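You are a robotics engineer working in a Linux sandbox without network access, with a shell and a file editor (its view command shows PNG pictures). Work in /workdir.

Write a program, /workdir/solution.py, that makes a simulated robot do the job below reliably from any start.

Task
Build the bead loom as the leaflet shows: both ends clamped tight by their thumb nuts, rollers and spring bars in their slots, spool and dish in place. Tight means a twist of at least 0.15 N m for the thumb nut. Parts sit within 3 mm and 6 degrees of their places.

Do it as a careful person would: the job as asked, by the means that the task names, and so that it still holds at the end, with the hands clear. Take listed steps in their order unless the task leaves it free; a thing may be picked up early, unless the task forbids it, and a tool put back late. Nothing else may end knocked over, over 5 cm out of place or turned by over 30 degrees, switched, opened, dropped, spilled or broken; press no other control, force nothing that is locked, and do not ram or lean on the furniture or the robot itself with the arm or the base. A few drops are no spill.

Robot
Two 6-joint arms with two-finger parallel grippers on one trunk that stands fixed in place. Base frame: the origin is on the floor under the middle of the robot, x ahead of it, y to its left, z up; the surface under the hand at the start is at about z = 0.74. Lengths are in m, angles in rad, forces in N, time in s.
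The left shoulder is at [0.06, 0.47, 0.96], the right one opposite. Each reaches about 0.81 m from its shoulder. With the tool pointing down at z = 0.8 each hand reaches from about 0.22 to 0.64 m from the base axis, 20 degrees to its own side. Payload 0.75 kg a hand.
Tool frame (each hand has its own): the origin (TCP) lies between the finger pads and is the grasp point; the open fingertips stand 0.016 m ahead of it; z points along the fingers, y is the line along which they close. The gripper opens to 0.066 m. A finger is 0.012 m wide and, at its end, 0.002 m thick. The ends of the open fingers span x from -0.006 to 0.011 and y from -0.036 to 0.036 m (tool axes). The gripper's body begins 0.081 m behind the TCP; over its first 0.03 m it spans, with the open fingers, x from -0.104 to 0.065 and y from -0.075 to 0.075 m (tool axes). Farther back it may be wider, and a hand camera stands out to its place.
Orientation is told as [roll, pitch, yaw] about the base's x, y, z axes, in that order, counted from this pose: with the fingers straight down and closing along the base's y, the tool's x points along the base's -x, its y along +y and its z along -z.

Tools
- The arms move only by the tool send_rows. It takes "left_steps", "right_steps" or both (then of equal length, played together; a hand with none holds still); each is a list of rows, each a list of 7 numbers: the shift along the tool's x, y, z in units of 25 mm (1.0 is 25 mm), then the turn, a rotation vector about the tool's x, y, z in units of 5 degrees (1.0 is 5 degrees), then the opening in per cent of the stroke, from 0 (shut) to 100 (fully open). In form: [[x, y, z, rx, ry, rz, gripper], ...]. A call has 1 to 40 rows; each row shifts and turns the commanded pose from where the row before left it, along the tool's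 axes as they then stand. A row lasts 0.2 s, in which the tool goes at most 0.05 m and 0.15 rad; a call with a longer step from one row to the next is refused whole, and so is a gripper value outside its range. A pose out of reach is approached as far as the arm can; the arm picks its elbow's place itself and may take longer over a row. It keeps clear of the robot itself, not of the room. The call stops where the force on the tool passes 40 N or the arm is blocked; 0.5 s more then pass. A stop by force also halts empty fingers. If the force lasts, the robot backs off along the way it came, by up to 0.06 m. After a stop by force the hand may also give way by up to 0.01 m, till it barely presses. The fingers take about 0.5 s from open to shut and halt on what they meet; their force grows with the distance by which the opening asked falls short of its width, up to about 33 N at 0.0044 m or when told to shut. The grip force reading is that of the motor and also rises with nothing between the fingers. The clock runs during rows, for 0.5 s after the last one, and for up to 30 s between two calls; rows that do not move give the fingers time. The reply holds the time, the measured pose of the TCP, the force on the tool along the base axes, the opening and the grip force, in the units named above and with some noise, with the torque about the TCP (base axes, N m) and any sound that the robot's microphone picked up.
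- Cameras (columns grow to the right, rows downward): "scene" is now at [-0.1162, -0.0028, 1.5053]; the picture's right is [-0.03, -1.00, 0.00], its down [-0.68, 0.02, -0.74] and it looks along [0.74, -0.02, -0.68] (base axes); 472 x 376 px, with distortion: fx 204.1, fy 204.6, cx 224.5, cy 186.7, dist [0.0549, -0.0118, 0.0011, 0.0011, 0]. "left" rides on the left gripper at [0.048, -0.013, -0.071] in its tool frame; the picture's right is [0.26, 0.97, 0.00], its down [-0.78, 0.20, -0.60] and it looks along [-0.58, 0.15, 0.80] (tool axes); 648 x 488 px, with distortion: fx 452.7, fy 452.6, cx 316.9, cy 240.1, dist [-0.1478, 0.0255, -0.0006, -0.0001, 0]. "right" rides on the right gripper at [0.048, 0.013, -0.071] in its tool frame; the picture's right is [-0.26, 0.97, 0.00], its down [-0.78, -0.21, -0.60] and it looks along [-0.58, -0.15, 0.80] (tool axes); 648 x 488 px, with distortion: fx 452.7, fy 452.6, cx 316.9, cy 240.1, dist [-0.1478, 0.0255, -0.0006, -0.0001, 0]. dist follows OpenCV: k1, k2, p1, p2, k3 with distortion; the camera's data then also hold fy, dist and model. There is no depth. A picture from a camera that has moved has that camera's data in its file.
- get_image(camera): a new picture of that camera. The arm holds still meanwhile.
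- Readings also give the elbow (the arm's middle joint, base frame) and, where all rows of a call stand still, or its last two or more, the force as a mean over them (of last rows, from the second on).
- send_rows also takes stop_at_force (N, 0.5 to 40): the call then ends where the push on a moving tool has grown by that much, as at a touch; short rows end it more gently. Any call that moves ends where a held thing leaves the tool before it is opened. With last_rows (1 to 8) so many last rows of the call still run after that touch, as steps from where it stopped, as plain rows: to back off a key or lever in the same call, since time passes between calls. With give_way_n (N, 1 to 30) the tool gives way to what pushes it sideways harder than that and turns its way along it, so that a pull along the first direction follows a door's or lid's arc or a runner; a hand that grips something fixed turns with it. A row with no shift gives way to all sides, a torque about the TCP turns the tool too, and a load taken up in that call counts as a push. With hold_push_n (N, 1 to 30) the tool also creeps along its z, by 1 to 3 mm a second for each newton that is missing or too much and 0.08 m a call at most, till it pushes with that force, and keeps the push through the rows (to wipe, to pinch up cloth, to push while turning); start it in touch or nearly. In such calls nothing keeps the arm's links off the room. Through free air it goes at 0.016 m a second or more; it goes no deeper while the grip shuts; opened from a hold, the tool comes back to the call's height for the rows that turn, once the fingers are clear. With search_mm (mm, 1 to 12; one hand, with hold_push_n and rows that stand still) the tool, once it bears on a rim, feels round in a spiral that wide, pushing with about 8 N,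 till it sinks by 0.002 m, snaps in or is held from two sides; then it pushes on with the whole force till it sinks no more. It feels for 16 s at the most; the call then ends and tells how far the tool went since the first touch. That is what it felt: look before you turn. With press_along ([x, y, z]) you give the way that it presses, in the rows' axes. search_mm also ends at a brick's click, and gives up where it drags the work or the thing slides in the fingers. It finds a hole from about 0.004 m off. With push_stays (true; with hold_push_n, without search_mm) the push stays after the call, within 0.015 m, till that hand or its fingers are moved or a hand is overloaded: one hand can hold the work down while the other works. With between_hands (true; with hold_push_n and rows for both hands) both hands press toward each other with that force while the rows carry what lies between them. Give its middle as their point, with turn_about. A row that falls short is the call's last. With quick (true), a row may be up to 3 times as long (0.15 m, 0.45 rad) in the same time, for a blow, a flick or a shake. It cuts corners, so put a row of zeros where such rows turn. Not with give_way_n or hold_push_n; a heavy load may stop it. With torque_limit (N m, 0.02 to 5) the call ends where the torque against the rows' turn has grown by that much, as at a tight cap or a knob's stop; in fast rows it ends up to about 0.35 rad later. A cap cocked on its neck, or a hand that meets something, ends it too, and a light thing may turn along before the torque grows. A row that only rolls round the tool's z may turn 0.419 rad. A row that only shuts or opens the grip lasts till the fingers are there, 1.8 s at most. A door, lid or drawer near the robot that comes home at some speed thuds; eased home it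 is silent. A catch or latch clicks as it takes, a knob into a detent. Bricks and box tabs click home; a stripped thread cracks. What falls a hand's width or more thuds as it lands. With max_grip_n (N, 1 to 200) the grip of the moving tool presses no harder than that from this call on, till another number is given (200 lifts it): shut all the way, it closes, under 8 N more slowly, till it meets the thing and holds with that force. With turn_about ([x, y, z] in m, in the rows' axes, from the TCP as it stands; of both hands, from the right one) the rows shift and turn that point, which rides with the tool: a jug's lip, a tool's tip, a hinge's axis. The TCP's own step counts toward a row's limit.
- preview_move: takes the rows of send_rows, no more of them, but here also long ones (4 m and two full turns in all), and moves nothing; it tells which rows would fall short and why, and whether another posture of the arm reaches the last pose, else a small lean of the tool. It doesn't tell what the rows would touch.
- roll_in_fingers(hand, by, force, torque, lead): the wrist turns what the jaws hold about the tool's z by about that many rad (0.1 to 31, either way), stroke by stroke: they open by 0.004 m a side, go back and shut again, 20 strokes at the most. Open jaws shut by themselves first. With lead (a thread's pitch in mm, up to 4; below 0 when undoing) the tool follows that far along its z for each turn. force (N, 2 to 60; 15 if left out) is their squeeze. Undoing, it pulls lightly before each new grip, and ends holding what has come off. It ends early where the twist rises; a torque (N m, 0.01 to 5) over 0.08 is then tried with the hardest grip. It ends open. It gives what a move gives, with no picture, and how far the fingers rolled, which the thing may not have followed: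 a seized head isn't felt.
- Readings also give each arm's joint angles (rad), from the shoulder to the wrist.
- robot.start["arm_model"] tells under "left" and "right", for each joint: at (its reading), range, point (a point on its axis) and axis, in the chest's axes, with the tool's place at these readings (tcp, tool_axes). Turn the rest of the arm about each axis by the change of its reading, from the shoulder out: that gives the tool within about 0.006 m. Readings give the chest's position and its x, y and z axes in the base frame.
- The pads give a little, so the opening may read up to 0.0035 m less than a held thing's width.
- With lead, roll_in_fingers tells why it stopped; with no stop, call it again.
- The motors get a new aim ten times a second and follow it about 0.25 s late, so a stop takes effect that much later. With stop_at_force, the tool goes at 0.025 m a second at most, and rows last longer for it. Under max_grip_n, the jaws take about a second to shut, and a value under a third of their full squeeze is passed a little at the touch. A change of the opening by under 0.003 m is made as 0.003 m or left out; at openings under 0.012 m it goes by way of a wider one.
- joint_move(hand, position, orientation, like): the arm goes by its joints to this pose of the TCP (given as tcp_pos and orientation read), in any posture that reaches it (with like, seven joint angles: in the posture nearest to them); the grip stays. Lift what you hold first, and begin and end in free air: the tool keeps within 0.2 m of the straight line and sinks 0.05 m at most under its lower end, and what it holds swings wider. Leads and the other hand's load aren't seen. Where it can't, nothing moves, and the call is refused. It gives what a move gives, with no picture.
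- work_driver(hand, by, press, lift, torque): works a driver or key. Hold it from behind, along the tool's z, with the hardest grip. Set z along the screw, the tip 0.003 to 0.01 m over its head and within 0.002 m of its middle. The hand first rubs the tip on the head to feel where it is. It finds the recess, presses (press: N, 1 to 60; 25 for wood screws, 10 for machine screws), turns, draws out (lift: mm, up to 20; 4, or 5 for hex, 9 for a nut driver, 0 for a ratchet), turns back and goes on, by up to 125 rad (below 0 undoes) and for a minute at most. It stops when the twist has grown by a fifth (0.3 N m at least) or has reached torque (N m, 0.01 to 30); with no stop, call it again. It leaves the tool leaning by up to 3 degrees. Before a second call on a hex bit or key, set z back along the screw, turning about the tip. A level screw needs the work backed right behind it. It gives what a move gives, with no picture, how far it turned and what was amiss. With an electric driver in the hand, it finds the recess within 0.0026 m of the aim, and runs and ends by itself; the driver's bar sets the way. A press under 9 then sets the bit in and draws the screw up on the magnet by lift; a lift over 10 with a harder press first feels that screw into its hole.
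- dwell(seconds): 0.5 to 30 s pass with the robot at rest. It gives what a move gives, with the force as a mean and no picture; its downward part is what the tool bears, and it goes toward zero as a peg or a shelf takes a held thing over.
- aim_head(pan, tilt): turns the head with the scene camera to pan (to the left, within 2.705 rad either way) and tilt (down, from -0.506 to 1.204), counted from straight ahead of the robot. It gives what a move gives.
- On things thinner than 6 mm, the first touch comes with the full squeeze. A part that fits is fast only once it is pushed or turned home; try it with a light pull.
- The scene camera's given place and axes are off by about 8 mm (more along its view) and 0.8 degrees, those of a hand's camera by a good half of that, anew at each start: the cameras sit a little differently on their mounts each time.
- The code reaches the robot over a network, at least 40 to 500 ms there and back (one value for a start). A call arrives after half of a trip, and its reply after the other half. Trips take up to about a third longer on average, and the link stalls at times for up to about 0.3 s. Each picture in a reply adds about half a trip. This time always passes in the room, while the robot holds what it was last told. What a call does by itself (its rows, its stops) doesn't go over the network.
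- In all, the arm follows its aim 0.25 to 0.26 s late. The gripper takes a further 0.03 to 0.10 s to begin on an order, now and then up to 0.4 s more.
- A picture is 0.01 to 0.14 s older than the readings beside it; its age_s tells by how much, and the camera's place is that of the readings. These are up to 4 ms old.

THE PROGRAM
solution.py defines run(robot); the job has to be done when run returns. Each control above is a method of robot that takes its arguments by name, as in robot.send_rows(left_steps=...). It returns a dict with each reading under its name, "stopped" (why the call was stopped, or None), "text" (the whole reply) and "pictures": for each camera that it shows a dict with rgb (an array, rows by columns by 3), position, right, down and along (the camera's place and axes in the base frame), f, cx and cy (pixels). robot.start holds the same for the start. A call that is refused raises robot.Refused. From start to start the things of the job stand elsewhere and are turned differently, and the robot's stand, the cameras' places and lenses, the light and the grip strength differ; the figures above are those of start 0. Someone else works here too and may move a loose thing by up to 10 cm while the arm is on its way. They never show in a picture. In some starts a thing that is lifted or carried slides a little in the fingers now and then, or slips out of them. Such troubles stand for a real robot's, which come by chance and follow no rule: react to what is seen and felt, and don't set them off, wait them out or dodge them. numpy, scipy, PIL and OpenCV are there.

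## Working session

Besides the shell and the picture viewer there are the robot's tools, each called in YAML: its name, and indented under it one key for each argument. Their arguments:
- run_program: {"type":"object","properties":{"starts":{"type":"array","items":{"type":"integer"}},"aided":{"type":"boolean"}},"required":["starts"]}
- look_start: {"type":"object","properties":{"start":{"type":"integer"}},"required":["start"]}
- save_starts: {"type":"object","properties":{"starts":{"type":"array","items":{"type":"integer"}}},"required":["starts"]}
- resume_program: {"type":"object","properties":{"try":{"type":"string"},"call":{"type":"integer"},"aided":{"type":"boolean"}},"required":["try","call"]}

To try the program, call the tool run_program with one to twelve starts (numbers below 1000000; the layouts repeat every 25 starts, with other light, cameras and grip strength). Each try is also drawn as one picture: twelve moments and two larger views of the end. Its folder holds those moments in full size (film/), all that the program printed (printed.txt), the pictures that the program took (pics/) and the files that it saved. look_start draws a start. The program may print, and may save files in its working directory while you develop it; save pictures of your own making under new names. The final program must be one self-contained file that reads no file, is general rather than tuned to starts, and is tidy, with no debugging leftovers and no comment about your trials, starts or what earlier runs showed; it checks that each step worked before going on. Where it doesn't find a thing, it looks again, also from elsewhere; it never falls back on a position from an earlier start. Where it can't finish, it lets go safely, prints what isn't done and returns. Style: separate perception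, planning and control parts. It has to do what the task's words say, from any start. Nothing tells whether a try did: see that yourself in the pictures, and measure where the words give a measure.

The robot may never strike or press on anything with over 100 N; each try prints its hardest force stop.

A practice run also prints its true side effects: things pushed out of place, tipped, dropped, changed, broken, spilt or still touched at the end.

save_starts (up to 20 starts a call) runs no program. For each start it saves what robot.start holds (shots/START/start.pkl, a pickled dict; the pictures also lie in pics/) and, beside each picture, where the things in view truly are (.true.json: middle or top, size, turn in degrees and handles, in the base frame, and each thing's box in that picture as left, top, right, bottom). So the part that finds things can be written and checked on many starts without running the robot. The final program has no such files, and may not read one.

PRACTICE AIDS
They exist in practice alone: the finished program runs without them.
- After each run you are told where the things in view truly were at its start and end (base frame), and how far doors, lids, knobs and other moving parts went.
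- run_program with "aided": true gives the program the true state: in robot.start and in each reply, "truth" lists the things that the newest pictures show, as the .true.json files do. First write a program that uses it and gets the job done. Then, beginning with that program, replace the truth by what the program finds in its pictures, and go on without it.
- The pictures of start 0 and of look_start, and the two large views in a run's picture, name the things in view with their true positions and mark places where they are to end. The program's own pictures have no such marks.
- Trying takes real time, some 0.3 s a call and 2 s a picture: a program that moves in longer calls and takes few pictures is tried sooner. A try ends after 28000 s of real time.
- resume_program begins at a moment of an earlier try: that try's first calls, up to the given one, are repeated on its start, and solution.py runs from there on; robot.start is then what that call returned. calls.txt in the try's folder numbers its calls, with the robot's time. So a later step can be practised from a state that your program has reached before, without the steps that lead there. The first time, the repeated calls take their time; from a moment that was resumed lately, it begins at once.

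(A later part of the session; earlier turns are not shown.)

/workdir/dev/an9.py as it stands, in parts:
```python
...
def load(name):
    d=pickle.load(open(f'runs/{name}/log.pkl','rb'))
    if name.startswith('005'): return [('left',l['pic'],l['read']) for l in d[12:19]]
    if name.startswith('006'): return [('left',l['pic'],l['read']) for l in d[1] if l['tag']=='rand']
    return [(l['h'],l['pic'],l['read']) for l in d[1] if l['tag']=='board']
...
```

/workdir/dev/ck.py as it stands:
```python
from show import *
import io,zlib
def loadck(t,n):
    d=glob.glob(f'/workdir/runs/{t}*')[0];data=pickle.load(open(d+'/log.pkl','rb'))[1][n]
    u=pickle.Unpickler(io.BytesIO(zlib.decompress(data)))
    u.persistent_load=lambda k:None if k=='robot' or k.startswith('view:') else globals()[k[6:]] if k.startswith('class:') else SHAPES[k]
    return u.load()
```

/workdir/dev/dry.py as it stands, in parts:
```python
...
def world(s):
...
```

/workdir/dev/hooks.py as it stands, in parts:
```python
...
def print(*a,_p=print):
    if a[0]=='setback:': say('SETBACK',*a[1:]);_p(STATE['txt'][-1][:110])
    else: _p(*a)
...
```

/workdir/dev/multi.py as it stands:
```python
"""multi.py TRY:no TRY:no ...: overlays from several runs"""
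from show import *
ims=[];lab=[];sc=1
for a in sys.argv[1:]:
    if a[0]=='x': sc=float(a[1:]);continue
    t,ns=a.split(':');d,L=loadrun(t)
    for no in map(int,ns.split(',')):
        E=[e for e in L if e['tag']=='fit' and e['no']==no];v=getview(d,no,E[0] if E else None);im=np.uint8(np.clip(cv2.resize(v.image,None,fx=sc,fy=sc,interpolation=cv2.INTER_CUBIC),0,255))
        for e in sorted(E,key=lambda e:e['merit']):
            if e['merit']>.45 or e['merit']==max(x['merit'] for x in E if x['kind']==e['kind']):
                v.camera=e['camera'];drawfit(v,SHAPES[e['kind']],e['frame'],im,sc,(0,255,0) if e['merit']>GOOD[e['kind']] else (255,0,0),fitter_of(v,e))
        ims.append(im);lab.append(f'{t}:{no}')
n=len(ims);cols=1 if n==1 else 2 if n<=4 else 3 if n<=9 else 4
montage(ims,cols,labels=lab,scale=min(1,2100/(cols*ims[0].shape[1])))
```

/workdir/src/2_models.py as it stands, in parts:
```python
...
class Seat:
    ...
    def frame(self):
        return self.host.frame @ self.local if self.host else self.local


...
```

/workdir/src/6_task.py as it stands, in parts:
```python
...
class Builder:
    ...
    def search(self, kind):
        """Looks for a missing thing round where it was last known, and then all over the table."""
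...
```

```bash
cd /workdir/dev; awk '$1>=517 && $1<=545' ../runs/035_start104/log.txt | cut -c1-170; echo;  awk '$1>=331 && $1<=349' ../runs/035_start112/log.txt | cut -c1-170; grep -h " go " ../runs/03[345]_*/log.txt | python -c "
import sys,re
import collections
c=collections.Counter()
for l in sys.stdin:
    F=eval(re.search(r'F (\[.*?\])',l)[1]);c[int(F[2]//2*2)]+=1
print(sorted(c.items()))"
```

```text
517 1146s   fit 511 bar  m0.64 e0.64 p0.62 s1.00 [-16.37   2.12   9.65   6.48   0.6   11.84]
517 1146s   fit 513 bar  m0.37 e0.37 p0.62 s1.00 [ 3.88 -4.48 -6.24 -0.21 -9.17 10.79]
517 1146s   fit 515 bar  m0.38 e0.38 p0.62 s1.00 [-18.89  -3.32  21.13  -2.18  11.89  17.58]
517 1146s   fit 517 bar  m0.52 e0.52 p0.66 s1.00 [-14.84   6.34   1.33 -12.18  -3.57  10.78]
517 1146s   fit 511 bar  m0.38 e0.41 p0.55 s1.00 [-14.61  -5.53   0.16  10.76 -18.74   8.06]
517 1146s   fit 513 bar  m0.44 e0.44 p0.65 s1.00 [-14.42  -5.66  -3.1   -3.34   3.55 -20.86]
517 1146s   fit 515 bar  m0.56 e0.56 p0.82 s1.00 [  3.76  14.8  -10.93 -11.65  12.09  -8.47]
517 1146s   fit 517 bar  m0.58 e0.58 p0.85 s1.00 [-21.6   14.15 -17.63  -8.81  19.56  -6.9 ]
517 1146s   fit 511 bar  m0.48 e0.52 p0.56 s1.00 [-11.08 -15.66  -4.21  20.47  -9.61 -27.61]
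517 1146s   fit 513 bar  m0.46 e0.46 p0.85 s1.00 [  5.24 -16.72 -29.45  35.1  -19.89 -20.22]
517 1146s   fit 515 bar  m0.58 e0.58 p0.86 s1.00 [ -6.19  10.37  -4.85 -26.67  12.78 -32.87]
517 1146s   fit 517 bar  m0.54 e0.54 p0.84 s1.00 [ -4.83  17.7  -17.53 -17.     9.68 -36.8 ]
517 1146s   fit 511 bar  m0.46 e0.48 p0.58 s1.00 [ -1.26 -10.67  -0.45  43.02   5.63 -26.75]
517 1146s   fit 513 bar  m0.40 e0.40 p0.61 s1.00 [ -1.42  -9.96 -12.92  42.48   1.69 -39.04]
517 1146s   fit 515 bar  m0.19 e0.26 p0.42 s0.96 [ -7.23  -2.73   8.07 -45.68  -0.8   20.97]
517 1146s   fit 517 bar  m0.14 e0.23 p0.31 s0.76 [  1.56   1.78 -10.5  -10.37 -11.08   2.72]
517 1146s   fit 511 bar  m0.52 e0.56 p0.57 s1.00 [-16.23  -9.91  -9.05  48.72  14.25   8.63]
517 1146s   fit 513 bar  m0.64 e0.64 p0.77 s1.00 [-15.21  -1.98   3.7   44.71  25.79  22.16]
517 1146s   fit 515 bar  m0.55 e0.55 p0.82 s1.00 [-8.35  8.95 -3.17 -1.02 -8.46 70.01]
517 1146s   fit 517 bar  m0.53 e0.53 p0.87 s1.00 [ -8.93  19.02 -22.31 -22.21 -17.31  55.51]
517 1146s   fit 511 bar  m0.50 e0.50 p0.71 s1.00 [-15.58  -4.5    1.56  21.59  44.85 -12.49]
517 1146s   fit 513 bar  m0.55 e0.55 p0.85 s1.00 [ 11.4  -20.25 -38.4   -2.06 -10.32  45.89]
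517 1146s   fit 515 bar  m0.35 e0.35 p0.64 s1.00 [  3.58   5.01  17.94 -12.75 -22.75  28.71]
517 1146s   fit 517 bar  m0.57 e0.57 p0.85 s1.00 [-11.24  15.34 -15.67 -12.93 -27.36  24.35]
518 1155s   go l [581.78 204.63 985.84] err [-0.95 -0.83  0.1   0.32 -0.22 -0.48] F [13.3, -5.4, 0.7] w65.9
519 1155s   fit 519 bar  m0.00 e0.00 p0.05 s0.86 [-0.  0. -0. -0.  0. -0.]
519 1155s   fit 519 bar  m0.04 e0.16 p0.06 s0.83 [-1.04 -1.16 -0.09  0.   -0.02 -0.21]
519 1155s   fit 519 bar  m0.05 e0.19 p0.03 s0.71 [-1.36 -1.03 -0.07  0.   -0.02 -0.48]
519 1155s   fit 519 bar  m0.04 e0.19 p0.01 s0.58 [-0.86 -0.3  -0.02 -0.    0.   -0.08]
519 1155s   fit 519 end  m0.70 e0.82 p0.78 s0.20 [-2.35  0.14  0.28  0.28  0.26 -0.29]
519 1155s   fit 519 bar  m0.00 e0.00 p0.00 s0.00 [0. 0. 0. 0. 0. 0.]
519 1155s   fit 519 bar  m0.31 e0.31 p0.77 s0.60 [ 24.85 -19.92  16.86   0.52 -19.69  12.09]
519 1155s   fit 519 bar  m0.21 e0.26 p0.46 s0.91 [  7.24 -19.91   3.29 -12.55  23.64  12.98]
519 1155s   fit 519 bar  m0.35 e0.35 p0.77 s0.88 [ -5.23  24.58  -3.95 -16.51  -6.58  24.39]
519 1155s   fit 519 bar  m0.31 e0.31 p0.76 s1.00 [-1.9   2.49 -6.32 17.45 -5.82  4.84]
519 1155s   fit 519 bar  m0.40 e0.40 p0.67 s0.92 [ -6.49 -15.11  -3.21   7.03  22.07 -23.18]
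519 1155s   fit 519 bar  m0.48 e0.48 p0.99 s0.72 [ 10.35 -29.38  10.52  20.74  35.91  12.53]
520 1166s   go l [703.15 172.65 859.44] err [ 2.51  0.24  0.49  0.02 -0.22  0.31] F [-14.5, 6.8, 1.0] w65.9
522 1170s   go l [686.49 196.21 835.53] err [ 1.53  0.66 -0.83 -0.08 -0.41  0.39] F [18.4, -6.6, -4.4] w65.9
524 1174s   go l [667.42 136.42 844.71] err [-0.19 -0.72  1.46  0.09  0.19  0.03] F [-12.9, 7.9, 1.1] w65.9
526 1175s   go l [667.58 136.27 842.04] err [-0.03 -0.86 -1.21 -0.19 -0.08  0.17] F [4.0, -2.1, 2.4] w65.9
527 1175s   fit 521 bar  m0.18 e0.19 p0.56 s1.00 [  3.34   2.93  -6.67  -6.68  18.29 -33.89]
527 1175s   fit 523 bar  m0.25 e0.27 p0.56 s1.00 [ 5.41 -5.   -4.12 -0.05 -1.55  3.57]
527 1175s   fit 525 bar  m0.31 e0.31 p0.99 s1.00 [ 20.15   4.17   1.44   0.19 -37.05   0.12]
527 1175s   fit 527 bar  m0.33 e0.33 p1.00 s1.00 [ 9.61  2.18 12.75 -0.02 14.22  7.89]
527 1175s   fit 521 bar  m0.16 e0.16 p0.68 s1.00 [ -4.33  -0.49   7.79   8.72 -28.99  12.76]
527 1175s   fit 523 bar  m0.23 e0.25 p0.54 s1.00 [ 3.49 -6.89 -9.71  4.2  -6.51  8.54]
527 1175s   fit 525 bar  m0.27 e0.27 p0.61 s1.00 [-4.85  7.03  2.6   1.27 -2.46 -6.7 ]
527 1175s   fit 527 bar  m0.25 e0.25 p0.86 s1.00 [-5.1  -0.58  0.98  2.2  -4.24 -5.2 ]
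527 1175s   fit 521 bar  m0.20 e0.20 p0.66 s1.00 [ -1.14  -5.3   -2.67 -15.99   9.4   -5.19]
527 1175s   fit 523 bar  m0.22 e0.22 p0.93 s1.00 [-9.36 -0.8  33.3  -7.82  3.51 -7.62]
527 1175s   fit 525 bar  m0.16 e0.16 p0.85 s1.00 [  1.86  -0.11  -7.82   2.4    4.27 -29.17]
527 1175s   fit 527 bar  m0.21 e0.21 p0.78 s1.00 [-29.01 -10.5   21.52   5.89  -3.34   4.25]
527 1175s   fit 521 bar  m0.19 e0.19 p0.77 s0.99 [  9.03 -13.12  36.8   -2.41  -5.5  -17.6 ]
527 1175s   fit 523 bar  m0.29 e0.29 p0.71 s1.00 [  2.02 -27.93  31.94 -24.53  -0.06 -26.3 ]
527 1175s   fit 525 bar  m0.10 e0.10 p1.00 s1.00 [ -4.31 -27.33  -8.38   5.3    0.01   7.18]
527 1175s   fit 527 bar  m0.11 e0.11 p1.00 s1.00 [  2.19 -25.01  -9.49  -0.06  -0.13   4.95]
527 1175s   fit 521 bar  m0.17 e0.19 p0.51 s1.00 [  1.82   3.78  15.86 -17.29 -10.17   7.57]
527 1175s   fit 523 bar  m0.19 e0.38 p0.23 s1.00 [ 4.72  5.38 -1.91  8.58  3.24 19.77]
527 1175s   fit 525 bar  m0.08 e0.08 p0.97 s1.00 [-16.55 -22.17  15.43 -15.66  -9.78  10.38]
527 1175s   fit 527 bar  m0.10 e0.10 p0.98 s1.00 [ -3.26  -9.86  -2.77 -10.06  -6.31  16.57]
527 1175s   fit 521 bar  m0.25 e0.25 p0.83 s1.00 [ 1.64 -2.99  1.86 -3.15 -5.49  5.11]
527 1175s   fit 523 bar  m0.27 e0.27 p0.65 s1.00 [ 3.21 -1.79 -5.01  1.83 -1.84 -4.65]
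527 1175s   fit 525 bar  m0.27 e0.29 p0.56 s1.00 [-5.07  9.08  3.35  1.07  1.93 35.09]
527 1175s   fit 527 bar  m0.29 e0.31 p0.57 s1.00 [ 1.8   9.89 -3.18 -1.33 -1.97 37.31]
527 1175s   fit 519 bar  m0.34 e0.34 p0.79 s0.55 [ -6.78 -13.58  -3.47   0.19  20.    17.5 ]
527 1175s   fit 519 bar  m0.30 e0.30 p0.73 s0.72 [-10.6  -12.29  -1.41  -6.11  13.61 -11.16]
527 1175s   fit 519 bar  m0.47 e0.55 p0.98 s0.26 [ 0.22  4.01  1.66 -5.45  3.15 10.77]
527 1175s   fit 519 bar  m0.43 e0.46 p0.96 s0.38 [  0.95  -3.89  -3.18 -31.63  -0.02 -31.66]
527 1175s   fit 519 bar  m0.34 e0.34 p0.64 s0.62 [-4.82 10.89  8.91  6.11  3.92 -4.54]
527 1175s   fit 519 bar  m0.31 e0.31 p1.00 s0.66 [ -2.07  -7.46   0.13  27.16  46.62 -17.38]
527 1175s SETBACK no posture for the next move
527 1175s RECOVER
529 1184s   grip 66.0 -> 65.9 0.0 [667.77 135.37 841.35]
530 1185s   go l [666.56 135.42 865.78] err [-1.21  0.04 -4.22 -0.17  0.34  0.16] F [2.8, -2.0, -4.7] w65.9
531 1186s joint_move {'hand': 'left'} stopped: None 
531 1186s CHECKPOINT
531 1186s SEARCH 
532 1189s   go l [397.02  87.28 982.54] err [-0.89  0.13 -0.25  0.1   0.17 -0.27] F [6.9, -6.9, -0.8] w65.9
533 1189s   fit 533 bar  m0.00 e0.00 p0.00 s0.00 [0. 0. 0. 0. 0. 0.]
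533 1189s   fit 533 bar  m0.00 e0.00 p0.00 s0.00 [0. 0. 0. 0. 0. 0.]
533 1189s   fit 533 bar  m0.05 e0.33 p0.02 s0.14 [ 0.44 -0.69 -0.02 -0.    0.01  0.18]
533 1189s   fit 533 bar  m0.06 e0.36 p0.02 s0.12 [ 1.12 -2.91 -0.16  0.   -0.02  1.37]
533 1189s   fit 533 end  m0.80 e0.80 p0.76 s0.89 [ 0.92 -0.25  0.26 -0.16  0.22  0.25]
533 1189s   fit 533 bar  m0.05 e0.22 p0.01 s0.83 [-0.54 -1.11 -9.9   1.1   1.16 -0.86]
533 1189s   fit 533 bar  m0.56 e0.56 p0.84 s0.91 [ -0.61 -13.21  -0.63  -8.61  38.82  23.97]
533 1189s   fit 533 bar  m0.52 e0.52 p0.85 s0.90 [ 1.   -6.57 -2.01 -8.39 36.77  4.16]
533 1189s   fit 533 bar  m0.43 e0.43 p0.89 s0.78 [ -0.16   2.75   0.01 -21.02  12.19  -0.52]
533 1189s   fit 533 bar  m0.52 e0.52 p0.87 s0.71 [ 0.5   0.99 -1.13  1.34 10.84 -0.75]
533 1189s   fit 533 bar  m0.47 e0.47 p0.83 s0.89 [ 0.73 -2.96 -1.89 15.92  9.09 -7.9 ]
533 1189s   fit 533 bar  m0.55 e0.55 p0.86 s0.83 [  0.4   -0.57  -1.17  14.69  25.05 -25.34]
533 1189s SETBACK no posture for the next move
533 1189s RECOVER
535 1193s   grip 66.0 -> 65.9 0.1 [396.12  87.38 983.04]
536 1194s   go l [396.12  87.38 983.04] err [-0.  0.  0. -0. -0. -0.] F [1.1, -1.8, -1.6] w65.9
537 1194s joint_move {'hand': 'left'} stopped: None 
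537 1194s CHECKPOINT
537 1194s SEARCH 
538 1196s   go l [353.   -12.69 974.35] err [-3.02  0.03 -0.4  -0.43  0.2  -0.18] F [-5.2, 9.9, -2.6] w65.9
539 1196s   fit 539 bar  m0.01 e0.03 p0.12 s0.58 [ 0.22 -1.   -0.16 -0.    0.   -0.09]
539 1196s   fit 539 bar  m0.18 e0.46 p0.15 s0.68 [-2.61  1.13 -0.06  0.02 -0.07  0.22]
539 1196s   fit 539 bar  m0.12 e0.44 p0.05 s0.68 [-2.83 -0.69 -0.45  0.02 -0.08  0.34]
539 1196s   fit 539 bar  m0.12 e0.43 p0.06 s0.69 [-3.01 -0.79 -0.44  0.02 -0.09  0.45]
539 1196s   fit 539 end  m0.81 e0.81 p0.89 s0.88 [ 1.48  1.11  0.72  0.15 -0.13 -0.04]
539 1196s   fit 539 bar  m0.03 e0.17 p0.00 s0.89 [ 0.22  1.41 -3.49  0.08  0.09 -1.64]
539 1196s   fit 539 bar  m0.29 e0.29 p0.88 s0.74 [  1.32  -6.94  -2.62   0.46   2.44 -12.71]
539 1196s   fit 539 bar  m0.22 e0.22 p1.00 s0.85 [-0.72  0.6   4.35 -0.67  3.17 11.45]
539 1196s   fit 539 bar  m0.37 e0.37 p0.91 s0.84 [  0.23  -3.19  -2.16 -18.76  10.83   1.29]
539 1196s   fit 539 bar  m0.37 e0.37 p0.97 s0.70 [ 1.23  0.87 -3.32 13.59 -0.01 25.72]
539 1196s   fit 539 bar  m0.34 e0.34 p0.90 s1.00 [-4.54 -2.31 -7.19  9.42  5.42 19.34]
539 1196s   fit 539 bar  m0.37 e0.37 p0.97 s0.96 [ 0.4  -3.41 -6.69  3.68 13.4  -8.12]
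539 1196s   fit 539 bar  m0.57 e0.57 p0.96 s1.00 [ -5.15   0.77   1.02  -0.02  31.13 -37.76]
539 1196s   fit 539 bar  m0.44 e0.44 p1.00 s1.00 [-1.44  0.24  8.47  4.16 -8.26 46.69]
539 1196s   fit 539 bar  m0.46 e0.46 p1.00 s1.00 [ 1.41  3.23  7.02  4.57 -3.9  14.74]
539 1196s   fit 539 bar  m0.41 e0.41 p0.97 s1.00 [ 3.63  4.49  3.82 -2.16 -9.12 -8.7 ]
539 1196s   fit 539 bar  m0.52 e0.52 p0.95 s1.00 [ -3.64   4.89  -0.1   -1.51  -1.66 -33.29]
539 1196s   fit 539 bar  m0.53 e0.53 p0.97 s1.00 [ -2.87   4.76  -0.52  13.28  23.17 -16.62]
540 1206s   go l [686.97 239.77 838.95] err [ 3.12  1.94  0.64 -0.01 -0.32  0.39] F [-7.5, 2.7, 2.9] w65.9
542 1210s   go l [670.35 235.09 828.11] err [-1.09 -1.39 -2.48  0.53  0.62 -0.19] F [-13.6, 6.2, 1.1] w65.9
544 1213s   go l [680.45 227.46 838.36] err [-0.66  0.84  0.09  0.09  0.3  -0.21] F [-15.8, 5.9, 0.7] w65.9

331 723s   fit 331 loom01  m0.72 e0.74 p0.92 s0.21 [ 0.76  0.93  0.16 -0.02 -0.17 -0.02]
331 723s   fit 331 nut held m0.80 e0.80 p0.91 s1.00 [ 0.04  0.02 -2.94 -0.57  1.34 -0.  ]
332 726s   ratchet (1, 1, 0.0327) twist 0.18 w24.8 27.1 [477.58  90.32 792.05]
333 728s   grip 37.7 -> 37.8 0.2 [476.08  88.83 792.23]
334 728s   fit 334 loom01  m0.73 e0.75 p0.90 s0.20 [ 0.11  1.11  0.15 -0.01 -0.15  0.17]
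334 728s   fit 334 nut held m0.78 e0.78 p0.89 s1.00 [ 0.14 -0.   -2.99 -0.75  1.09 -0.  ]
335 736s   ratchet (1, 15, 0.0327) twist 0.06 w22.0 26.5 [473.99  87.14 790.82]
336 737s   grip 37.7 -> 37.9 0.0 [477.39  87.8  794.25]
337 737s   fit 337 loom01  m0.23 e0.23 p0.71 s0.23 [ 4.99 18.34 -0.66 -0.39  0.42 -8.19]
337 737s SETBACK the nut isn't seen between the fingers
337 737s RECOVER
339 741s   grip 47.9 -> 48.0 0.0 [480.    86.26 798.16]
340 743s   go l [481.66  84.66 870.28] err [ 1.66 -1.6   0.28 -0.08  0.1   0.  ] F [1.9, -1.3, -4.0] w48.0
341 744s joint_move {'hand': 'left'} stopped: None 
341 744s CHECKPOINT
341 744s TIGHTEN nut[473.8  89.9 769.6]
342 746s   go l [466.37  69.09 865.24] err [-0.46 -0.62 -0.71  0.14 -0.   -0.05] F [-11.3, 11.0, -0.9] w65.9
343 746s   fit 343 loom01  m0.78 e0.78 p0.87 s0.47 [ 8.22  0.66  0.77 -0.15  0.05 -2.37]
344 747s   go l [490.4   90.85 825.91] err [ 4.09  0.88  1.34 -0.07  0.14  0.25] F [2.7, -1.8, 3.4] w37.9
345 748s   go l [488.73  88.75 809.22] err [ 2.43 -1.21  1.65 -0.32 -0.26  0.26] F [4.1, -3.3, 2.3] w37.9
346 749s   go l [487.45  88.56 808.24] err [ 1.14 -1.41  0.68 -0.1  -0.26 -0.27] F [9.5, -8.3, -2.4] w37.9
347 750s   go l [484.67  91.11 804.06] err [-1.64  1.15 -3.5   0.43  0.41 -0.29] F [13.2, -11.3, -2.5] w37.9
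348 751s   go l [484.09  90.1  796.92] err [-2.22  0.14 -0.21 -0.21  0.1   0.17] F [1.4, -1.1, 2.9] w37.9
349 752s   go l [486.29  88.97 792.36] err [-0.01 -0.99  0.23 -0.08 -0.22 -0.06] F [-5.9, 5.9, 1.7] w37.9
[(-26, 1), (-12, 8), (-10, 6), (-8, 188), (-6, 1115), (-4, 862), (-2, 952), (0, 2155), (2, 3646), (4, 359), (6, 240), (8, 198), (10, 174), (12, 72), (14, 37), (16, 9), (18, 4), (26, 1), (34, 1)]
```

```bash
cd /workdir/dev; awk '$1>=478 && $1<=640' ../runs/035_start104/log.txt | grep -v " fit .* bar " | cut -c1-150 | head -150; awk '$1>=486 && $1<=503' ../runs/035_start104/log.txt | grep " fit .* bar " | head -20
```

```text
478 1044s   go l [459.45 183.51 925.3 ] err [-0.52  1.24  0.23  0.01  0.22  0.11] F [8.4, -5.8, -2.5] w65.9
479 1044s   fit 479 end  m0.81 e0.81 p0.87 s0.82 [ 0.29  0.12 -0.25 -0.12 -0.07  0.03]
479 1044s CHECKPOINT
479 1044s SEARCH 
480 1046s   go l [372.09  82.19 979.31] err [-0.69 -0.21  1.15 -0.09 -0.07 -0.21] F [-7.2, 8.2, -2.2] w65.9
481 1046s   fit 481 end  m0.79 e0.79 p0.83 s0.73 [-0.65 -0.22  0.3  -0.2  -0.11 -0.44]
482 1052s   go l [693.13 172.06 838.58] err [ 2.39  1.41  0.32  0.15 -0.11  0.48] F [-13.6, 6.4, 1.5] w65.9
484 1056s   go l [675.59 193.04 811.73] err [ 0.53 -0.75 -3.94  0.37 -0.29 -0.3 ] F [16.7, -6.6, -4.8] w65.9
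486 1060s   go l [656.71 136.4  821.89] err [-1.    1.02 -0.66  0.22  0.45  0.33] F [-11.4, 6.3, 1.5] w65.9
488 1061s   go l [658.47 135.03 823.56] err [ 0.76 -0.35  1.01 -0.1   0.02  0.2 ] F [-8.7, 4.3, 2.2] w65.9
490 1075s   go l [ 320.57  377.11 1001.71] err [ 0.57 -2.89  1.71 -0.51 -0.38 -0.07] F [5.9, -3.0, 0.2] w65.9
491 1079s   go r [ 603.44 -150.05  874.82] err [-0.74 -0.86 -1.24 -0.12  0.31  0.05] F [-13.7, -9.1, -0.5] w66.0
493 1083s   go r [ 580.77 -164.71  867.08] err [-2.87  1.44 -5.59  0.11  0.71  0.13] F [11.4, 7.1, -2.6] w66.0
495 1086s   go r [ 608.35 -221.84  872.84] err [-0.46 -0.57 -2.3  -0.18  0.33 -0.41] F [-16.5, -6.3, -0.9] w66.0
497 1089s   go r [ 626.69 -229.99  869.64] err [ 0.89  2.05 -3.04 -0.22  0.33 -0.03] F [17.4, 6.2, -2.1] w66.0
499 1103s   go r [ 319.98 -382.74 1001.82] err [-0.02 -2.74  1.82  0.07 -0.59  0.25] F [5.8, 2.5, 0.4] w66.0
500 1104s   go l [298.84 275.09 978.75] err [-0.07 -1.16  0.59 -0.49 -0.44 -0.08] F [-3.8, 3.2, -1.2] w65.9
501 1104s   fit 501 end  m0.00 e0.00 p0.00 s0.00 [0. 0. 0. 0. 0. 0.]
502 1110s   go l [694.99 246.01 847.99] err [ 1.04  3.4  -0.51  0.12  0.1   0.48] F [-14.3, 4.7, 0.4] w65.9
504 1113s   go l [662.16 225.56 834.09] err [-0.24  0.36 -2.72 -0.12  0.3   0.07] F [11.6, -4.8, -3.6] w65.9
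506 1116s   go l [671.19 215.38 844.26] err [-0.89  0.03 -0.23  0.2   0.19 -0.2 ] F [-14.5, 6.4, 0.9] w65.9
508 1120s   go l [695.46 236.79 849.5 ] err [-0.53  1.51 -1.92  0.18  0.22  0.21] F [14.2, -4.2, -3.0] w65.9
510 1136s   go l [662.61 341.6  837.74] err [-1.75 -0.48 -1.63  0.04  0.36 -0.18] F [7.6, -0.5, -4.9] w65.9
512 1140s   go l [645.64 316.71 844.48] err [-0.21 -0.7  -0.36 -0.07 -0.31 -0.25] F [-8.5, 2.2, 0.9] w65.9
514 1143s   go l [640.18 264.   842.3 ] err [-1.51  0.58 -0.37 -0.02  0.44 -0.02] F [-10.5, 3.7, 0.6] w65.9
516 1146s   go l [656.74 264.77 848.29] err [ 0.22 -0.47  0.96 -0.04 -0.1   0.19] F [18.1, -7.2, -1.3] w65.9
518 1155s   go l [581.78 204.63 985.84] err [-0.95 -0.83  0.1   0.32 -0.22 -0.48] F [13.3, -5.4, 0.7] w65.9
519 1155s   fit 519 end  m0.70 e0.82 p0.78 s0.20 [-2.35  0.14  0.28  0.28  0.26 -0.29]
520 1166s   go l [703.15 172.65 859.44] err [ 2.51  0.24  0.49  0.02 -0.22  0.31] F [-14.5, 6.8, 1.0] w65.9
522 1170s   go l [686.49 196.21 835.53] err [ 1.53  0.66 -0.83 -0.08 -0.41  0.39] F [18.4, -6.6, -4.4] w65.9
524 1174s   go l [667.42 136.42 844.71] err [-0.19 -0.72  1.46  0.09  0.19  0.03] F [-12.9, 7.9, 1.1] w65.9
526 1175s   go l [667.58 136.27 842.04] err [-0.03 -0.86 -1.21 -0.19 -0.08  0.17] F [4.0, -2.1, 2.4] w65.9
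527 1175s SETBACK no posture for the next move
527 1175s RECOVER
529 1184s   grip 66.0 -> 65.9 0.0 [667.77 135.37 841.35]
530 1185s   go l [666.56 135.42 865.78] err [-1.21  0.04 -4.22 -0.17  0.34  0.16] F [2.8, -2.0, -4.7] w65.9
531 1186s joint_move {'hand': 'left'} stopped: None 
531 1186s CHECKPOINT
531 1186s SEARCH 
532 1189s   go l [397.02  87.28 982.54] err [-0.89  0.13 -0.25  0.1   0.17 -0.27] F [6.9, -6.9, -0.8] w65.9
533 1189s   fit 533 end  m0.80 e0.80 p0.76 s0.89 [ 0.92 -0.25  0.26 -0.16  0.22  0.25]
533 1189s SETBACK no posture for the next move
533 1189s RECOVER
535 1193s   grip 66.0 -> 65.9 0.1 [396.12  87.38 983.04]
536 1194s   go l [396.12  87.38 983.04] err [-0.  0.  0. -0. -0. -0.] F [1.1, -1.8, -1.6] w65.9
537 1194s joint_move {'hand': 'left'} stopped: None 
537 1194s CHECKPOINT
537 1194s SEARCH 
538 1196s   go l [353.   -12.69 974.35] err [-3.02  0.03 -0.4  -0.43  0.2  -0.18] F [-5.2, 9.9, -2.6] w65.9
539 1196s   fit 539 end  m0.81 e0.81 p0.89 s0.88 [ 1.48  1.11  0.72  0.15 -0.13 -0.04]
540 1206s   go l [686.97 239.77 838.95] err [ 3.12  1.94  0.64 -0.01 -0.32  0.39] F [-7.5, 2.7, 2.9] w65.9
542 1210s   go l [670.35 235.09 828.11] err [-1.09 -1.39 -2.48  0.53  0.62 -0.19] F [-13.6, 6.2, 1.1] w65.9
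544 1213s   go l [680.45 227.46 838.36] err [-0.66  0.84  0.09  0.09  0.3  -0.21] F [-15.8, 5.9, 0.7] w65.9
546 1218s   go l [704.48 247.3  845.77] err [-0.56  0.75  0.58 -0.06  0.42  0.19] F [-7.8, 2.5, 1.2] w65.9
548 1235s   go l [651.38 343.97 851.1 ] err [ 0.44  1.34 -3.01  0.55  0.12 -0.07] F [16.6, -2.2, -2.5] w65.9
550 1238s   go l [636.3  315.87 860.92] err [ 0.82  2.14 -0.53  0.11 -0.08  0.15] F [-12.4, 2.5, -1.9] w65.9
552 1241s   go l [633.37 266.46 859.84] err [ 0.51  0.25  0.28 -0.06 -0.27 -0.07] F [-4.4, 1.0, 0.3] w65.9
554 1244s   go l [642.8  266.94 858.93] err [-0.31  1.15 -3.12  0.14  0.36  0.24] F [16.6, -7.2, -2.7] w65.9
556 1264s   go l [656.74 313.29 853.11] err [ 0.81  1.44 -0.09  0.01 -0.08  0.04] F [-5.8, 1.6, 1.0] w65.9
558 1267s   go l [639.09 327.26 845.45] err [ 0.32  0.21 -2.52  0.18  0.04  0.14] F [13.8, -3.4, -3.4] w65.9
560 1270s   go l [638.47 279.03 846.6 ] err [ 1.23 -0.46  0.51 -0.2  -0.34 -0.32] F [-15.9, 6.1, 0.3] w65.9
562 1274s   go l [647.13 282.14 848.09] err [ 0.26  2.38 -0.49  0.06  0.33  0.48] F [15.7, -6.1, -2.1] w65.9
563 1274s CHECKPOINT
563 1274s CARRY_OUT left bar[661.6 291.4 749.5]->bar[344.8   0.9 815.3] cost 1.9 lean 15
563 1274s TAKE left bar[661.6 291.4 749.5] 
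564 1286s   go l [623.51 286.8  828.22] err [-1.31 -0.37 -1.33  0.11 -0.04 -0.27] F [13.9, -5.3, -3.6] w65.9
566 1289s   go l [660.44 303.2  793.94] err [ 0.66  3.2   0.1  -0.11  0.37  0.25] F [-12.1, 3.7, 2.8] w19.8
567 1290s   go l [665.06 297.58 777.92] err [ 0.45 -0.81  0.29 -0.25 -0.2  -0.1 ] F [-12.2, 3.5, 3.6] w19.8
568 1292s   go l [667.74 298.1  766.46] err [-0.42  0.89  0.75  0.2   0.04  0.01] F [-13.7, 4.3, 2.9] w19.8
569 1292s   go l [671.41 296.12 765.85] err [ 1.82 -0.62  4.91 -0.3  -0.5   0.21] F [-11.4, 4.3, 6.1] w19.8
570 1293s   go l [672.89 295.73 765.77] err [ 3.31 -1.    4.83 -0.37 -0.64 -0.04] F [-9.2, 2.9, 6.2] w19.8
571 1294s   go l [672.78 295.77 765.38] err [ 3.2  -0.96  4.44  0.07 -0.82 -0.12] F [7.2, -1.7, 8.5] w19.5
572 1295s   grip 0.0 -> 10.7 24.8 [672.88 295.77 765.58]
572 1295s LIFT left bar[663.7 293.7 749.6]
573 1297s   go l [673.78 295.2  794.79] err [ 0.9  -0.57 -0.79 -0.04  0.16 -0.11] F [3.3, -0.4, -5.6] w10.7
573 1297s BRING left bar[344.8   0.9 815.3]
574 1303s   go l [323.22  -1.59 878.12] err [-3.51  4.13 -2.93  0.48 -0.11 -0.3 ] F [0.7, -0.9, 3.3] w10.7
575 1303s   fit 575 end  m0.72 e0.74 p0.77 s0.44 [-0.35 -1.01  0.26 -0.08 -0.2   0.11]
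576 1305s   go l [349.1    0.95 855.82] err [-1.87  7.11 -9.34  1.21  0.83  0.19] F [-5.8, 7.3, 1.0] w10.7
577 1306s   go l [350.17  -4.93 845.56] err [-0.8   1.23 -1.6   0.33  0.18  0.2 ] F [0.8, -1.2, 3.3] w10.7
578 1306s INSERT left bar[344.4   0.1 814.8] 
579 1307s   go l [349.75  -4.34 835.03] err [-1.86  2.12 -4.26  0.58  0.12  0.21] F [2.1, -1.9, 4.4] w10.7
580 1308s   go l [350.64  -6.23 835.47] err [-0.97  0.23 -3.83  0.42  0.03  0.09] F [-5.4, 8.7, -0.5] w10.7
581 1309s   go l [351.46  -5.56 826.28] err [-0.15  0.9  -0.19  0.11  0.17  0.06] F [-1.3, 2.2, 8.3] w10.7
582 1310s   go l [352.05  -6.37 825.79] err [0.44 0.1  5.   0.03 0.09 0.06] F [-5.0, 7.8, 14.0] w10.7
582 1310s RELEASE left bar[344.9   0.1 816.3]
584 1312s   grip 19.8 -> 19.8 0.0 [351.95  -6.46 825.99]
585 1314s   go l [343.62   0.5  869.64] err [ 0.13 -1.33  4.08 -0.71 -0.27  0.03] F [6.5, -9.4, -3.1] w19.8
585 1314s CONFIRM left bar[344.4   0.1 814.8]
586 1315s   go l [293.41  32.16 919.09] err [ 0.   -0.23  3.55 -0.5  -0.01 -0.04] F [4.6, -8.2, -1.8] w65.7
587 1315s   fit 587 end  m0.77 e0.77 p0.81 s0.81 [ 0.28  0.78  0.39 -0.04 -0.16 -0.  ]
587 1315s CHECKPOINT
587 1315s CARRY_OUT right spool[ 559.1 -138.6  739.7]->spool[396.1 106.8 759.4] cost 0.8 lean 28
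587 1315s TAKE right spool[ 559.1 -138.6  739.7] 
588 1318s   go l [ 324.1   380.3  1004.04] err [ 4.1   0.3   4.04 -0.32 -0.79  0.09] F [6.2, -2.0, 0.3] w65.7
589 1322s   go r [ 514.63 -160.55  819.21] err [-0.13  0.94  0.74  0.29 -0.1  -0.49] F [-6.9, -4.0, 2.6] w66.0
590 1322s   fit 590 spool  m0.90 e0.90 p0.86 s1.00 [-2.05 -1.24  0.48  0.08 -0.78 -0.01]
591 1323s   go r [ 536.37 -148.26  808.39] err [-0.79 -1.2  -0.09  0.07  0.22 -0.09] F [-6.9, -5.6, 2.0] w39.0
592 1324s   go r [ 544.07 -141.88  793.55] err [-0.59  2.45  0.09  0.33 -0.1  -0.05] F [-7.9, -5.0, 2.2] w39.0
593 1325s   go r [ 544.61 -142.72  793.25] err [-0.05  1.61 -0.21 -0.08 -0.11  0.44] F [-6.5, -4.3, 2.9] w39.0
594 1326s   go r [ 551.61 -140.93  778.2 ] err [-0.74  0.6   0.12  0.06 -0.11  0.13] F [-6.7, -5.9, 2.7] w39.0
595 1327s   go r [ 554.16 -139.9   774.6 ] err [-0.39  0.83  0.93 -0.13  0.1  -0.18] F [-8.4, -5.8, 2.7] w39.0
596 1328s   grip 0.0 -> 26.8 25.0 [ 554.36 -139.8   774.6 ]
596 1328s LIFT right spool[ 557.  -139.8  740.5]
597 1329s   go r [ 555.06 -140.9   802.2 ] err [ 0.7  -1.1  -2.4  -0.21  0.19  0.05] F [0.8, 0.7, -6.0] w26.8
597 1329s BRING right spool[396.1 106.8 759.4]
598 1335s   go r [416.31  81.21 857.91] err [-4.23  1.86 -1.8  -0.3   0.02  0.18] F [-10.3, -11.8, 0.8] w26.8
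599 1335s   fit 599 spool held m0.68 e0.68 p0.88 s1.00 [ 1.03  0.18 -1.34  0.06 -1.23 -0.03]
599 1335s   fit 599 loom01  m0.67 e0.70 p0.94 s0.18 [-0.71  1.17  0.13  0.59  0.06  0.55]
600 1338s   go r [393.71 107.8  849.1 ] err [-1.71  0.61 -0.95  0.11 -0.06  0.15] F [-8.9, -13.8, 0.0] w26.8
601 1339s   go r [392.88 106.17 829.62] err [-2.54 -1.02 -2.43 -0.25  0.25  0.53] F [2.3, 2.8, 3.0] w26.8
602 1339s   fit 602 spool held m0.74 e0.74 p0.87 s1.00 [ 0.03  0.   -0.02  0.02  0.   -0.01]
602 1339s INSERT right spool[395.3 107.5 760.4] 
603 1340s   go r [395.71 107.19 823.08] err [ 0.26 -0.04 -1.97 -0.13 -0.06  0.26] F [-2.4, -2.6, 1.1] w26.8
604 1341s   go r [396.39 107.33 818.42] err [ 0.95  0.11  4.34  0.23 -0.14 -0.19] F [-5.0, -7.1, 7.7] w26.8
605 1342s   go r [395.56 105.88 815.08] err [ 0.12 -1.34 -7.35 -0.32  0.25 -0.2 ] F [-9.0, -12.5, 1.3] w26.8
606 1343s   go r [395.99 106.26 805.74] err [ 0.55 -0.97 -0.34 -0.31  0.36 -0.11] F [0.2, -0.2, 4.4] w26.8
607 1344s   go r [395.63 106.24 796.9 ] err [ 0.19 -0.99  0.17 -0.4   0.49 -0.02] F [-1.0, -1.1, 4.7] w26.8
608 1345s   go r [396.13 106.58 793.75] err [ 0.69 -0.64  3.4  -0.13  0.12  0.1 ] F [-1.6, -3.9, 10.4] w26.8
608 1345s RELEASE right spool[395.9 106.8 760.3]
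610 1347s   grip 39.0 -> 38.7 0.0 [396.87 107.42 794.19]
611 1349s   go r [392.6   87.86 832.36] err [ 0.32  0.32 -1.85  0.25 -0.05 -0.09] F [10.7, 15.2, -4.2] w38.7
611 1349s CONFIRM right spool[395.3 107.5 760.4]
612 1350s   go r [373.82  36.07 860.33] err [ 0.4   0.8  -0.46  0.23 -0.02  0.04] F [7.6, 11.3, -2.6] w65.8
613 1350s   fit 613 loom01  m0.79 e0.79 p0.90 s0.32 [ 0.5  -0.18 -0.6   0.2  -0.18 -0.52]
613 1350s   fit 613 spool  m0.82 e0.82 p0.87 s1.00 [-0.28  0.22  0.54  0.48 -0.28 -0.  ]
613 1350s CHECKPOINT
613 1350s CARRY_OUT right dish[ 658.8 -202.1  740. ]->dish[440.9  65.  752.4] cost 1.3 lean 28
613 1350s TAKE right dish[ 658.8 -202.1  740. ] 
614 1354s   go r [ 609.37 -220.32  817.73] err [ 2.51 -2.32  1.74  0.02  0.05 -0.4 ] F [2.0, 1.0, 1.9] w65.8
615 1354s   fit 615 dish  m0.83 e0.83 p0.80 s1.00 [-3.66 -2.02  1.8  -0.19 -0.1   0.04]
616 1355s   go r [ 641.15 -206.14  804.23] err [ 3.26  4.22  5.67  0.27 -0.98  0.26] F [-8.0, -4.4, 3.1] w61.7
617 1356s   go r [ 645.07 -205.14  785.73] err [-0.32  2.49  2.19  0.2  -0.17 -0.17] F [-12.8, -4.3, 1.3] w61.7
618 1357s   go r [ 645.89 -206.52  785.71] err [ 0.5   1.12  2.16  0.12 -0.   -0.08] F [-9.7, -4.1, 3.1] w61.7
619 1358s   go r [ 652.01 -204.05  775.22] err [ 1.77  1.82  1.38  0.18 -0.46  0.12] F [-10.2, -5.3, 2.4] w61.7
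620 1359s   go r [ 651.99 -205.02  770.47] err [-0.45  0.04  1.03 -0.21  0.26  0.19] F [-13.7, -5.1, 1.5] w61.7
621 1360s   grip 0.0 -> 48.0 25.1 [ 652.47 -205.2   770.47]
621 1360s LIFT right dish[ 655.1 -204.1  741.8]
622 1362s   go r [ 653.78 -204.91  802.74] err [ 1.3   0.29  2.27 -0.01 -0.19  0.  ] F [13.0, 5.9, -5.6] w48.0
622 1362s BRING right dish[440.9  65.  752.4]
623 1370s   go r [414.09  36.61 824.12] err [-1.08 -0.56 -3.94 -0.09 -0.15  0.2 ] F [1.4, 1.7, 2.7] w48.0
624 1370s   fit 624 dish held m0.60 e0.60 p0.80 s0.98 [ 0.38  0.08  0.12  0.34 -1.61 -0.17]
624 1370s   fit 624 loom01  m0.76 e0.76 p0.85 s0.31 [ 0.07  0.21 -0.14  0.18 -0.45 -0.15]
625 1373s   go r [439.99  61.62 818.91] err [-0.67 -1.7  -0.05 -0.09 -0.19  0.12] F [-5.3, -5.2, 2.3] w48.0
626 1375s   go r [439.39  60.19 796.69] err [-1.26 -3.14 -4.28 -0.72  0.09  0.25] F [-9.6, -9.8, 1.1] w48.0
627 1375s   fit 627 dish held m0.59 e0.59 p0.82 s0.97 [ 0.08  0.14 -0.13 -0.14  0.01  0.07]
627 1375s INSERT right dish[440.8  65.1 752.9] 
628 1376s   go r [440.03  60.99 791.79] err [-0.71 -2.43 -2.09 -0.58  0.22  0.1 ] F [-8.8, -9.9, 2.1] w48.0
629 1377s   go r [441.1   63.92 792.96] err [ 0.36  0.5  -0.92  0.36  0.15 -0.18] F [-3.5, -3.4, 1.4] w48.0
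630 1378s   go r [441.33  62.8  785.78] err [ 0.59 -0.63  1.82 -0.18  0.13  0.03] F [-11.5, -14.7, 5.1] w48.0
489 1061s   fit 483 bar  m0.24 e0.24 p1.00 s1.00 [ 27.3  -21.25   2.67   0.02 -10.31  -6.94]
489 1061s   fit 485 bar  m0.15 e0.15 p0.99 s1.00 [-10.78 -12.6   19.22   0.    31.74  -1.31]
489 1061s   fit 487 bar  m0.25 e0.25 p0.88 s1.00 [-2.77  2.33 10.17 -0.9   8.16 10.47]
489 1061s   fit 489 bar  m0.24 e0.24 p0.92 s1.00 [ 14.65  -1.92  18.64   1.36 -14.55  31.69]
489 1061s   fit 483 bar  m0.14 e0.14 p0.96 s1.00 [ 18.29 -16.82  13.79   5.85  -8.82   6.95]
489 1061s   fit 485 bar  m0.23 e0.23 p0.92 s1.00 [ -5.56 -26.42  10.58  -2.64  -1.94  38.39]
489 1061s   fit 487 bar  m0.16 e0.16 p0.60 s1.00 [ 4.81  1.19 -1.99 -1.12  5.2   4.16]
489 1061s   fit 489 bar  m0.21 e0.21 p0.61 s1.00 [ 3.34  5.5   3.08 -4.65  8.08  3.68]
489 1061s   fit 483 bar  m0.22 e0.22 p0.90 s0.94 [ -8.   -12.44  31.53  -3.73  -1.7   26.79]
489 1061s   fit 485 bar  m0.40 e0.40 p0.86 s1.00 [-16.82  13.27  12.69  -9.84   9.6   13.86]
489 1061s   fit 487 bar  m0.30 e0.30 p0.75 s1.00 [ -6.86  -1.51   1.22 -17.43   7.37   0.66]
489 1061s   fit 489 bar  m0.18 e0.18 p0.99 s1.00 [  9.81 -17.31   2.14 -12.49  10.8    2.58]
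489 1061s   fit 483 bar  m0.21 e0.21 p0.78 s1.00 [-2.28 -0.1   2.87 -3.51  0.05 -1.89]
489 1061s   fit 485 bar  m0.45 e0.45 p0.87 s1.00 [-1.08 -5.38 -2.81 -1.46  8.45 -4.65]
489 1061s   fit 487 bar  m0.34 e0.34 p0.89 s1.00 [ -2.11 -15.21  -1.29  -5.61  -2.67  -8.4 ]
489 1061s   fit 489 bar  m0.33 e0.33 p0.91 s1.00 [-24.85 -10.78  18.75 -11.52   3.95 -17.26]
489 1061s   fit 483 bar  m0.20 e0.20 p0.89 s1.00 [ -1.91 -16.14  -2.72  -1.53  -0.41 -26.63]
489 1061s   fit 485 bar  m0.37 e0.37 p0.88 s1.00 [-11.37  -5.18   6.91  -5.52  -1.18 -36.57]
489 1061s   fit 487 bar  m0.38 e0.38 p0.86 s1.00 [ -4.47 -15.79   0.54  12.01   5.78 -13.58]
489 1061s   fit 489 bar  m0.22 e0.22 p0.99 s1.00 [ 10.23 -21.68  -3.22   8.39   4.81  -1.41]
```

```bash
cd /workdir/dev; ls ../runs/035_start104; grep -n "CARRY_OUT\|SEARCH\|SLIDE" ../runs/035_start104/log.txt | cut -c1-140; awk '$1>=455 && $1<=479' ../runs/035_start104/log.txt | cut -c1-150; python - <<'E'
from ck import *
for n in (52,):
    d=glob.glob('/workdir/runs/035_start104')[0];cks=pickle.load(open(d+'/log.pkl','rb'))[1];print(list(cks))
    b=loadck('035_start104',list(cks)[0])
    for t in b.world.things: print(t.kind,(t.frame[:3,3]*1e3).round(0))
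E
```

```text
calls.txt
film
film.png
log.pkl
log.txt
pics
printed.txt
solution.py
102:51 105s CARRY_OUT left end[354.1 376.6 740. ]->end[484.9 211.3 760. ] cost 1.4 lean 0
134:74 136s SLIDE_BOARD left end[483.6 210.2 760.4]  
171:104 171s SLIDE_BOARD left end[502.3 153.9 759.7]  
197:125 193s CARRY_OUT right end[ 421.1 -261.1  740. ]->end[367.9  -8.2 759.3] cost 2.0 lean -12
231:150 234s CARRY_OUT right nut[ 521.6 -219.2  739.5]->nut[393.   23.  769.7] cost 0.6 lean 10
383:270 572s SLIDE_BOARD right end[353.6  -7.4 760.2]  
410:292 602s CARRY_OUT left nut[587.3  64.9 739.5]->nut[455.3 110.3 769.2] cost 1.5 lean 28
559:409 954s CARRY_OUT left roller[638.1 406.4 756. ]->roller[520.8 186.9 791.1] cost 1.0 lean 8
590:431 983s CARRY_OUT left roller[653.8 328.9 756.2]->roller[324.4 -23.8 788.7] cost 1.5 lean 15
623:455 1013s CARRY_OUT left bar[645.4 367.7 755.5]->bar[499.6 162.3 815.7] cost 0.9 lean 8
656:479 1044s SEARCH 
874:531 1186s SEARCH 
894:537 1194s SEARCH 
1011:563 1274s CARRY_OUT left bar[661.6 291.4 749.5]->bar[344.8   0.9 815.3] cost 1.9 lean 15
1044:587 1315s CARRY_OUT right spool[ 559.1 -138.6  739.7]->spool[396.1 106.8 759.4] cost 0.8 lean 28
1079:613 1350s CARRY_OUT right dish[ 658.8 -202.1  740. ]->dish[440.9  65.  752.4] cost 1.3 lean 28
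455 1013s   fit 455 end  m0.78 e0.78 p0.84 s0.88 [ 0.16 -0.3   0.98 -0.15 -0.2   0.02]
455 1013s   fit 455 roller  m0.94 e0.94 p0.67 s0.72 [-0.3  -0.09  1.26  0.16  0.16  0.04]
455 1013s CHECKPOINT
455 1013s CARRY_OUT left bar[645.4 367.7 755.5]->bar[499.6 162.3 815.7] cost 0.9 lean 8
455 1013s TAKE left bar[645.4 367.7 755.5] 
456 1019s   go l [621.74 358.39 840.99] err [0.76 5.   1.9  0.08 0.01 0.34] F [-1.9, 1.4, 2.7] w65.7
457 1019s   fit 457 bar  m0.67 e0.67 p0.62 s0.88 [-0.86  0.09  0.04  0.01 -0.06  0.19]
458 1020s   go l [641.05 371.87 799.84] err [-3.42  4.11 -1.27 -0.02  0.48  0.14] F [-12.4, 1.9, 2.3] w19.8
459 1021s   go l [644.52 369.67 782.76] err [-2.26  1.41 -1.52 -0.15  0.28  0.01] F [-12.3, 1.7, 2.2] w19.8
460 1022s   go l [644.72 369.77 781.76] err [-2.06  1.51 -2.52 -0.15  0.28 -0.05] F [-11.4, 2.6, 2.5] w19.8
461 1023s   go l [647.18 366.9  783.43] err [ 0.4  -1.36 -0.84  0.08 -0.31 -0.04] F [-14.0, 3.4, 1.2] w19.8
462 1024s   go l [650.96 366.36 772.74] err [ 2.4  -2.29  1.39  0.   -0.45 -0.16] F [-3.7, -0.2, 1.4] w19.8
463 1025s   go l [646.89 369.26 763.3 ] err [-2.34  0.47 -3.1   0.19  0.54 -0.01] F [2.3, -0.4, 4.3] w19.8
464 1026s   go l [649.58 368.67 764.96] err [ 0.34 -0.12 -1.44  0.01  0.08 -0.15] F [-11.9, 1.7, 3.5] w19.8
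465 1027s   grip 0.0 -> 10.7 24.6 [649.78 368.76 765.08]
465 1027s LIFT left bar[644.5 367.8 755. ]
466 1028s   go l [653.07 368.66 803.53] err [ 3.29 -0.11  8.45 -0.31 -0.9   0.12] F [16.1, -2.6, -4.3] w10.7
466 1028s BRING left bar[499.6 162.3 815.7]
467 1032s   go l [476.08 131.7  874.71] err [-2.36 -1.92 -1.01  0.13 -0.09 -0.11] F [7.3, -6.9, -3.3] w10.7
468 1032s   fit 468 bar held m0.71 e0.71 p0.78 s0.98 [-0.13  0.03 -0.46 -0.02  0.04 -0.12]
468 1032s   fit 468 end  m0.66 e0.66 p0.87 s0.64 [-0.97  1.31  0.42  0.08 -0.19  0.48]
469 1034s   go l [503.55 163.05 864.4 ] err [ 1.19  3.23 -0.93  0.36  0.1   0.17] F [-8.1, 4.8, 0.8] w10.7
470 1035s   go l [501.54 161.05 846.8 ] err [-0.82  1.23 -0.53  0.16  0.13  0.03] F [0.6, 0.0, 3.2] w10.7
471 1035s   fit 471 bar held m0.67 e0.67 p0.76 s0.98 [-0.02  0.02  0.05  0.   -0.05  0.01]
471 1035s INSERT left bar[498.5 163.5 815.8] 
472 1036s   go l [502.24 160.41 838.57] err [-0.1   0.58 -1.8   0.21  0.18 -0.1 ] F [0.5, -0.4, 2.6] w10.7
473 1037s   go l [502.83 159.86 829.17] err [ 0.5   0.04 -0.4   0.13  0.1   0.01] F [0.2, -0.1, 3.4] w10.7
474 1038s   go l [503.23 159.44 825.88] err [ 0.9  -0.38  4.01  0.09  0.06  0.01] F [-2.7, 2.5, 10.5] w10.7
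474 1038s RELEASE left bar[499.4 163.1 816.3]
476 1041s   grip 19.8 -> 19.8 0.1 [503.04 159.27 827.05]
477 1043s   go l [497.55 163.16 869.17] err [-1.5  -0.05  0.79  0.28  0.13 -0.21] F [0.1, -1.4, -5.0] w19.8
477 1043s CONFIRM left bar[498.5 163.5 815.8]
478 1044s   go l [459.45 183.51 925.3 ] err [-0.52  1.24  0.23  0.01  0.22  0.11] F [8.4, -5.8, -2.5] w65.9
479 1044s   fit 479 end  m0.81 e0.81 p0.87 s0.82 [ 0.29  0.12 -0.25 -0.12 -0.07  0.03]
479 1044s   fit 479 bar  m0.74 e0.75 p0.61 s0.88 [-0.47 -0.02  1.98  0.31  0.34  0.03]
479 1044s CHECKPOINT
479 1044s SEARCH 
[51, 74, 104, 125, 150, 175, 253, 270, 292, 319, 409, 431, 455, 479, 531, 537, 563, 587, 613]
board [487. 109. 740.]
end [354. 377. 740.]
nut [587.  65. 740.]
rack [642. 387. 740.]
bar [646. 369. 755.]
roller [655. 332. 756.]
roller [638. 406. 756.]
end [ 421. -261.  740.]
spool [ 559. -139.  740.]
dish [ 659. -202.  740.]
nut [ 522. -219.  739.]
```

```bash
cd /workdir/dev; python multi.py 035_start104:433,457,519,557,559,565
```

```text
(no output)
```

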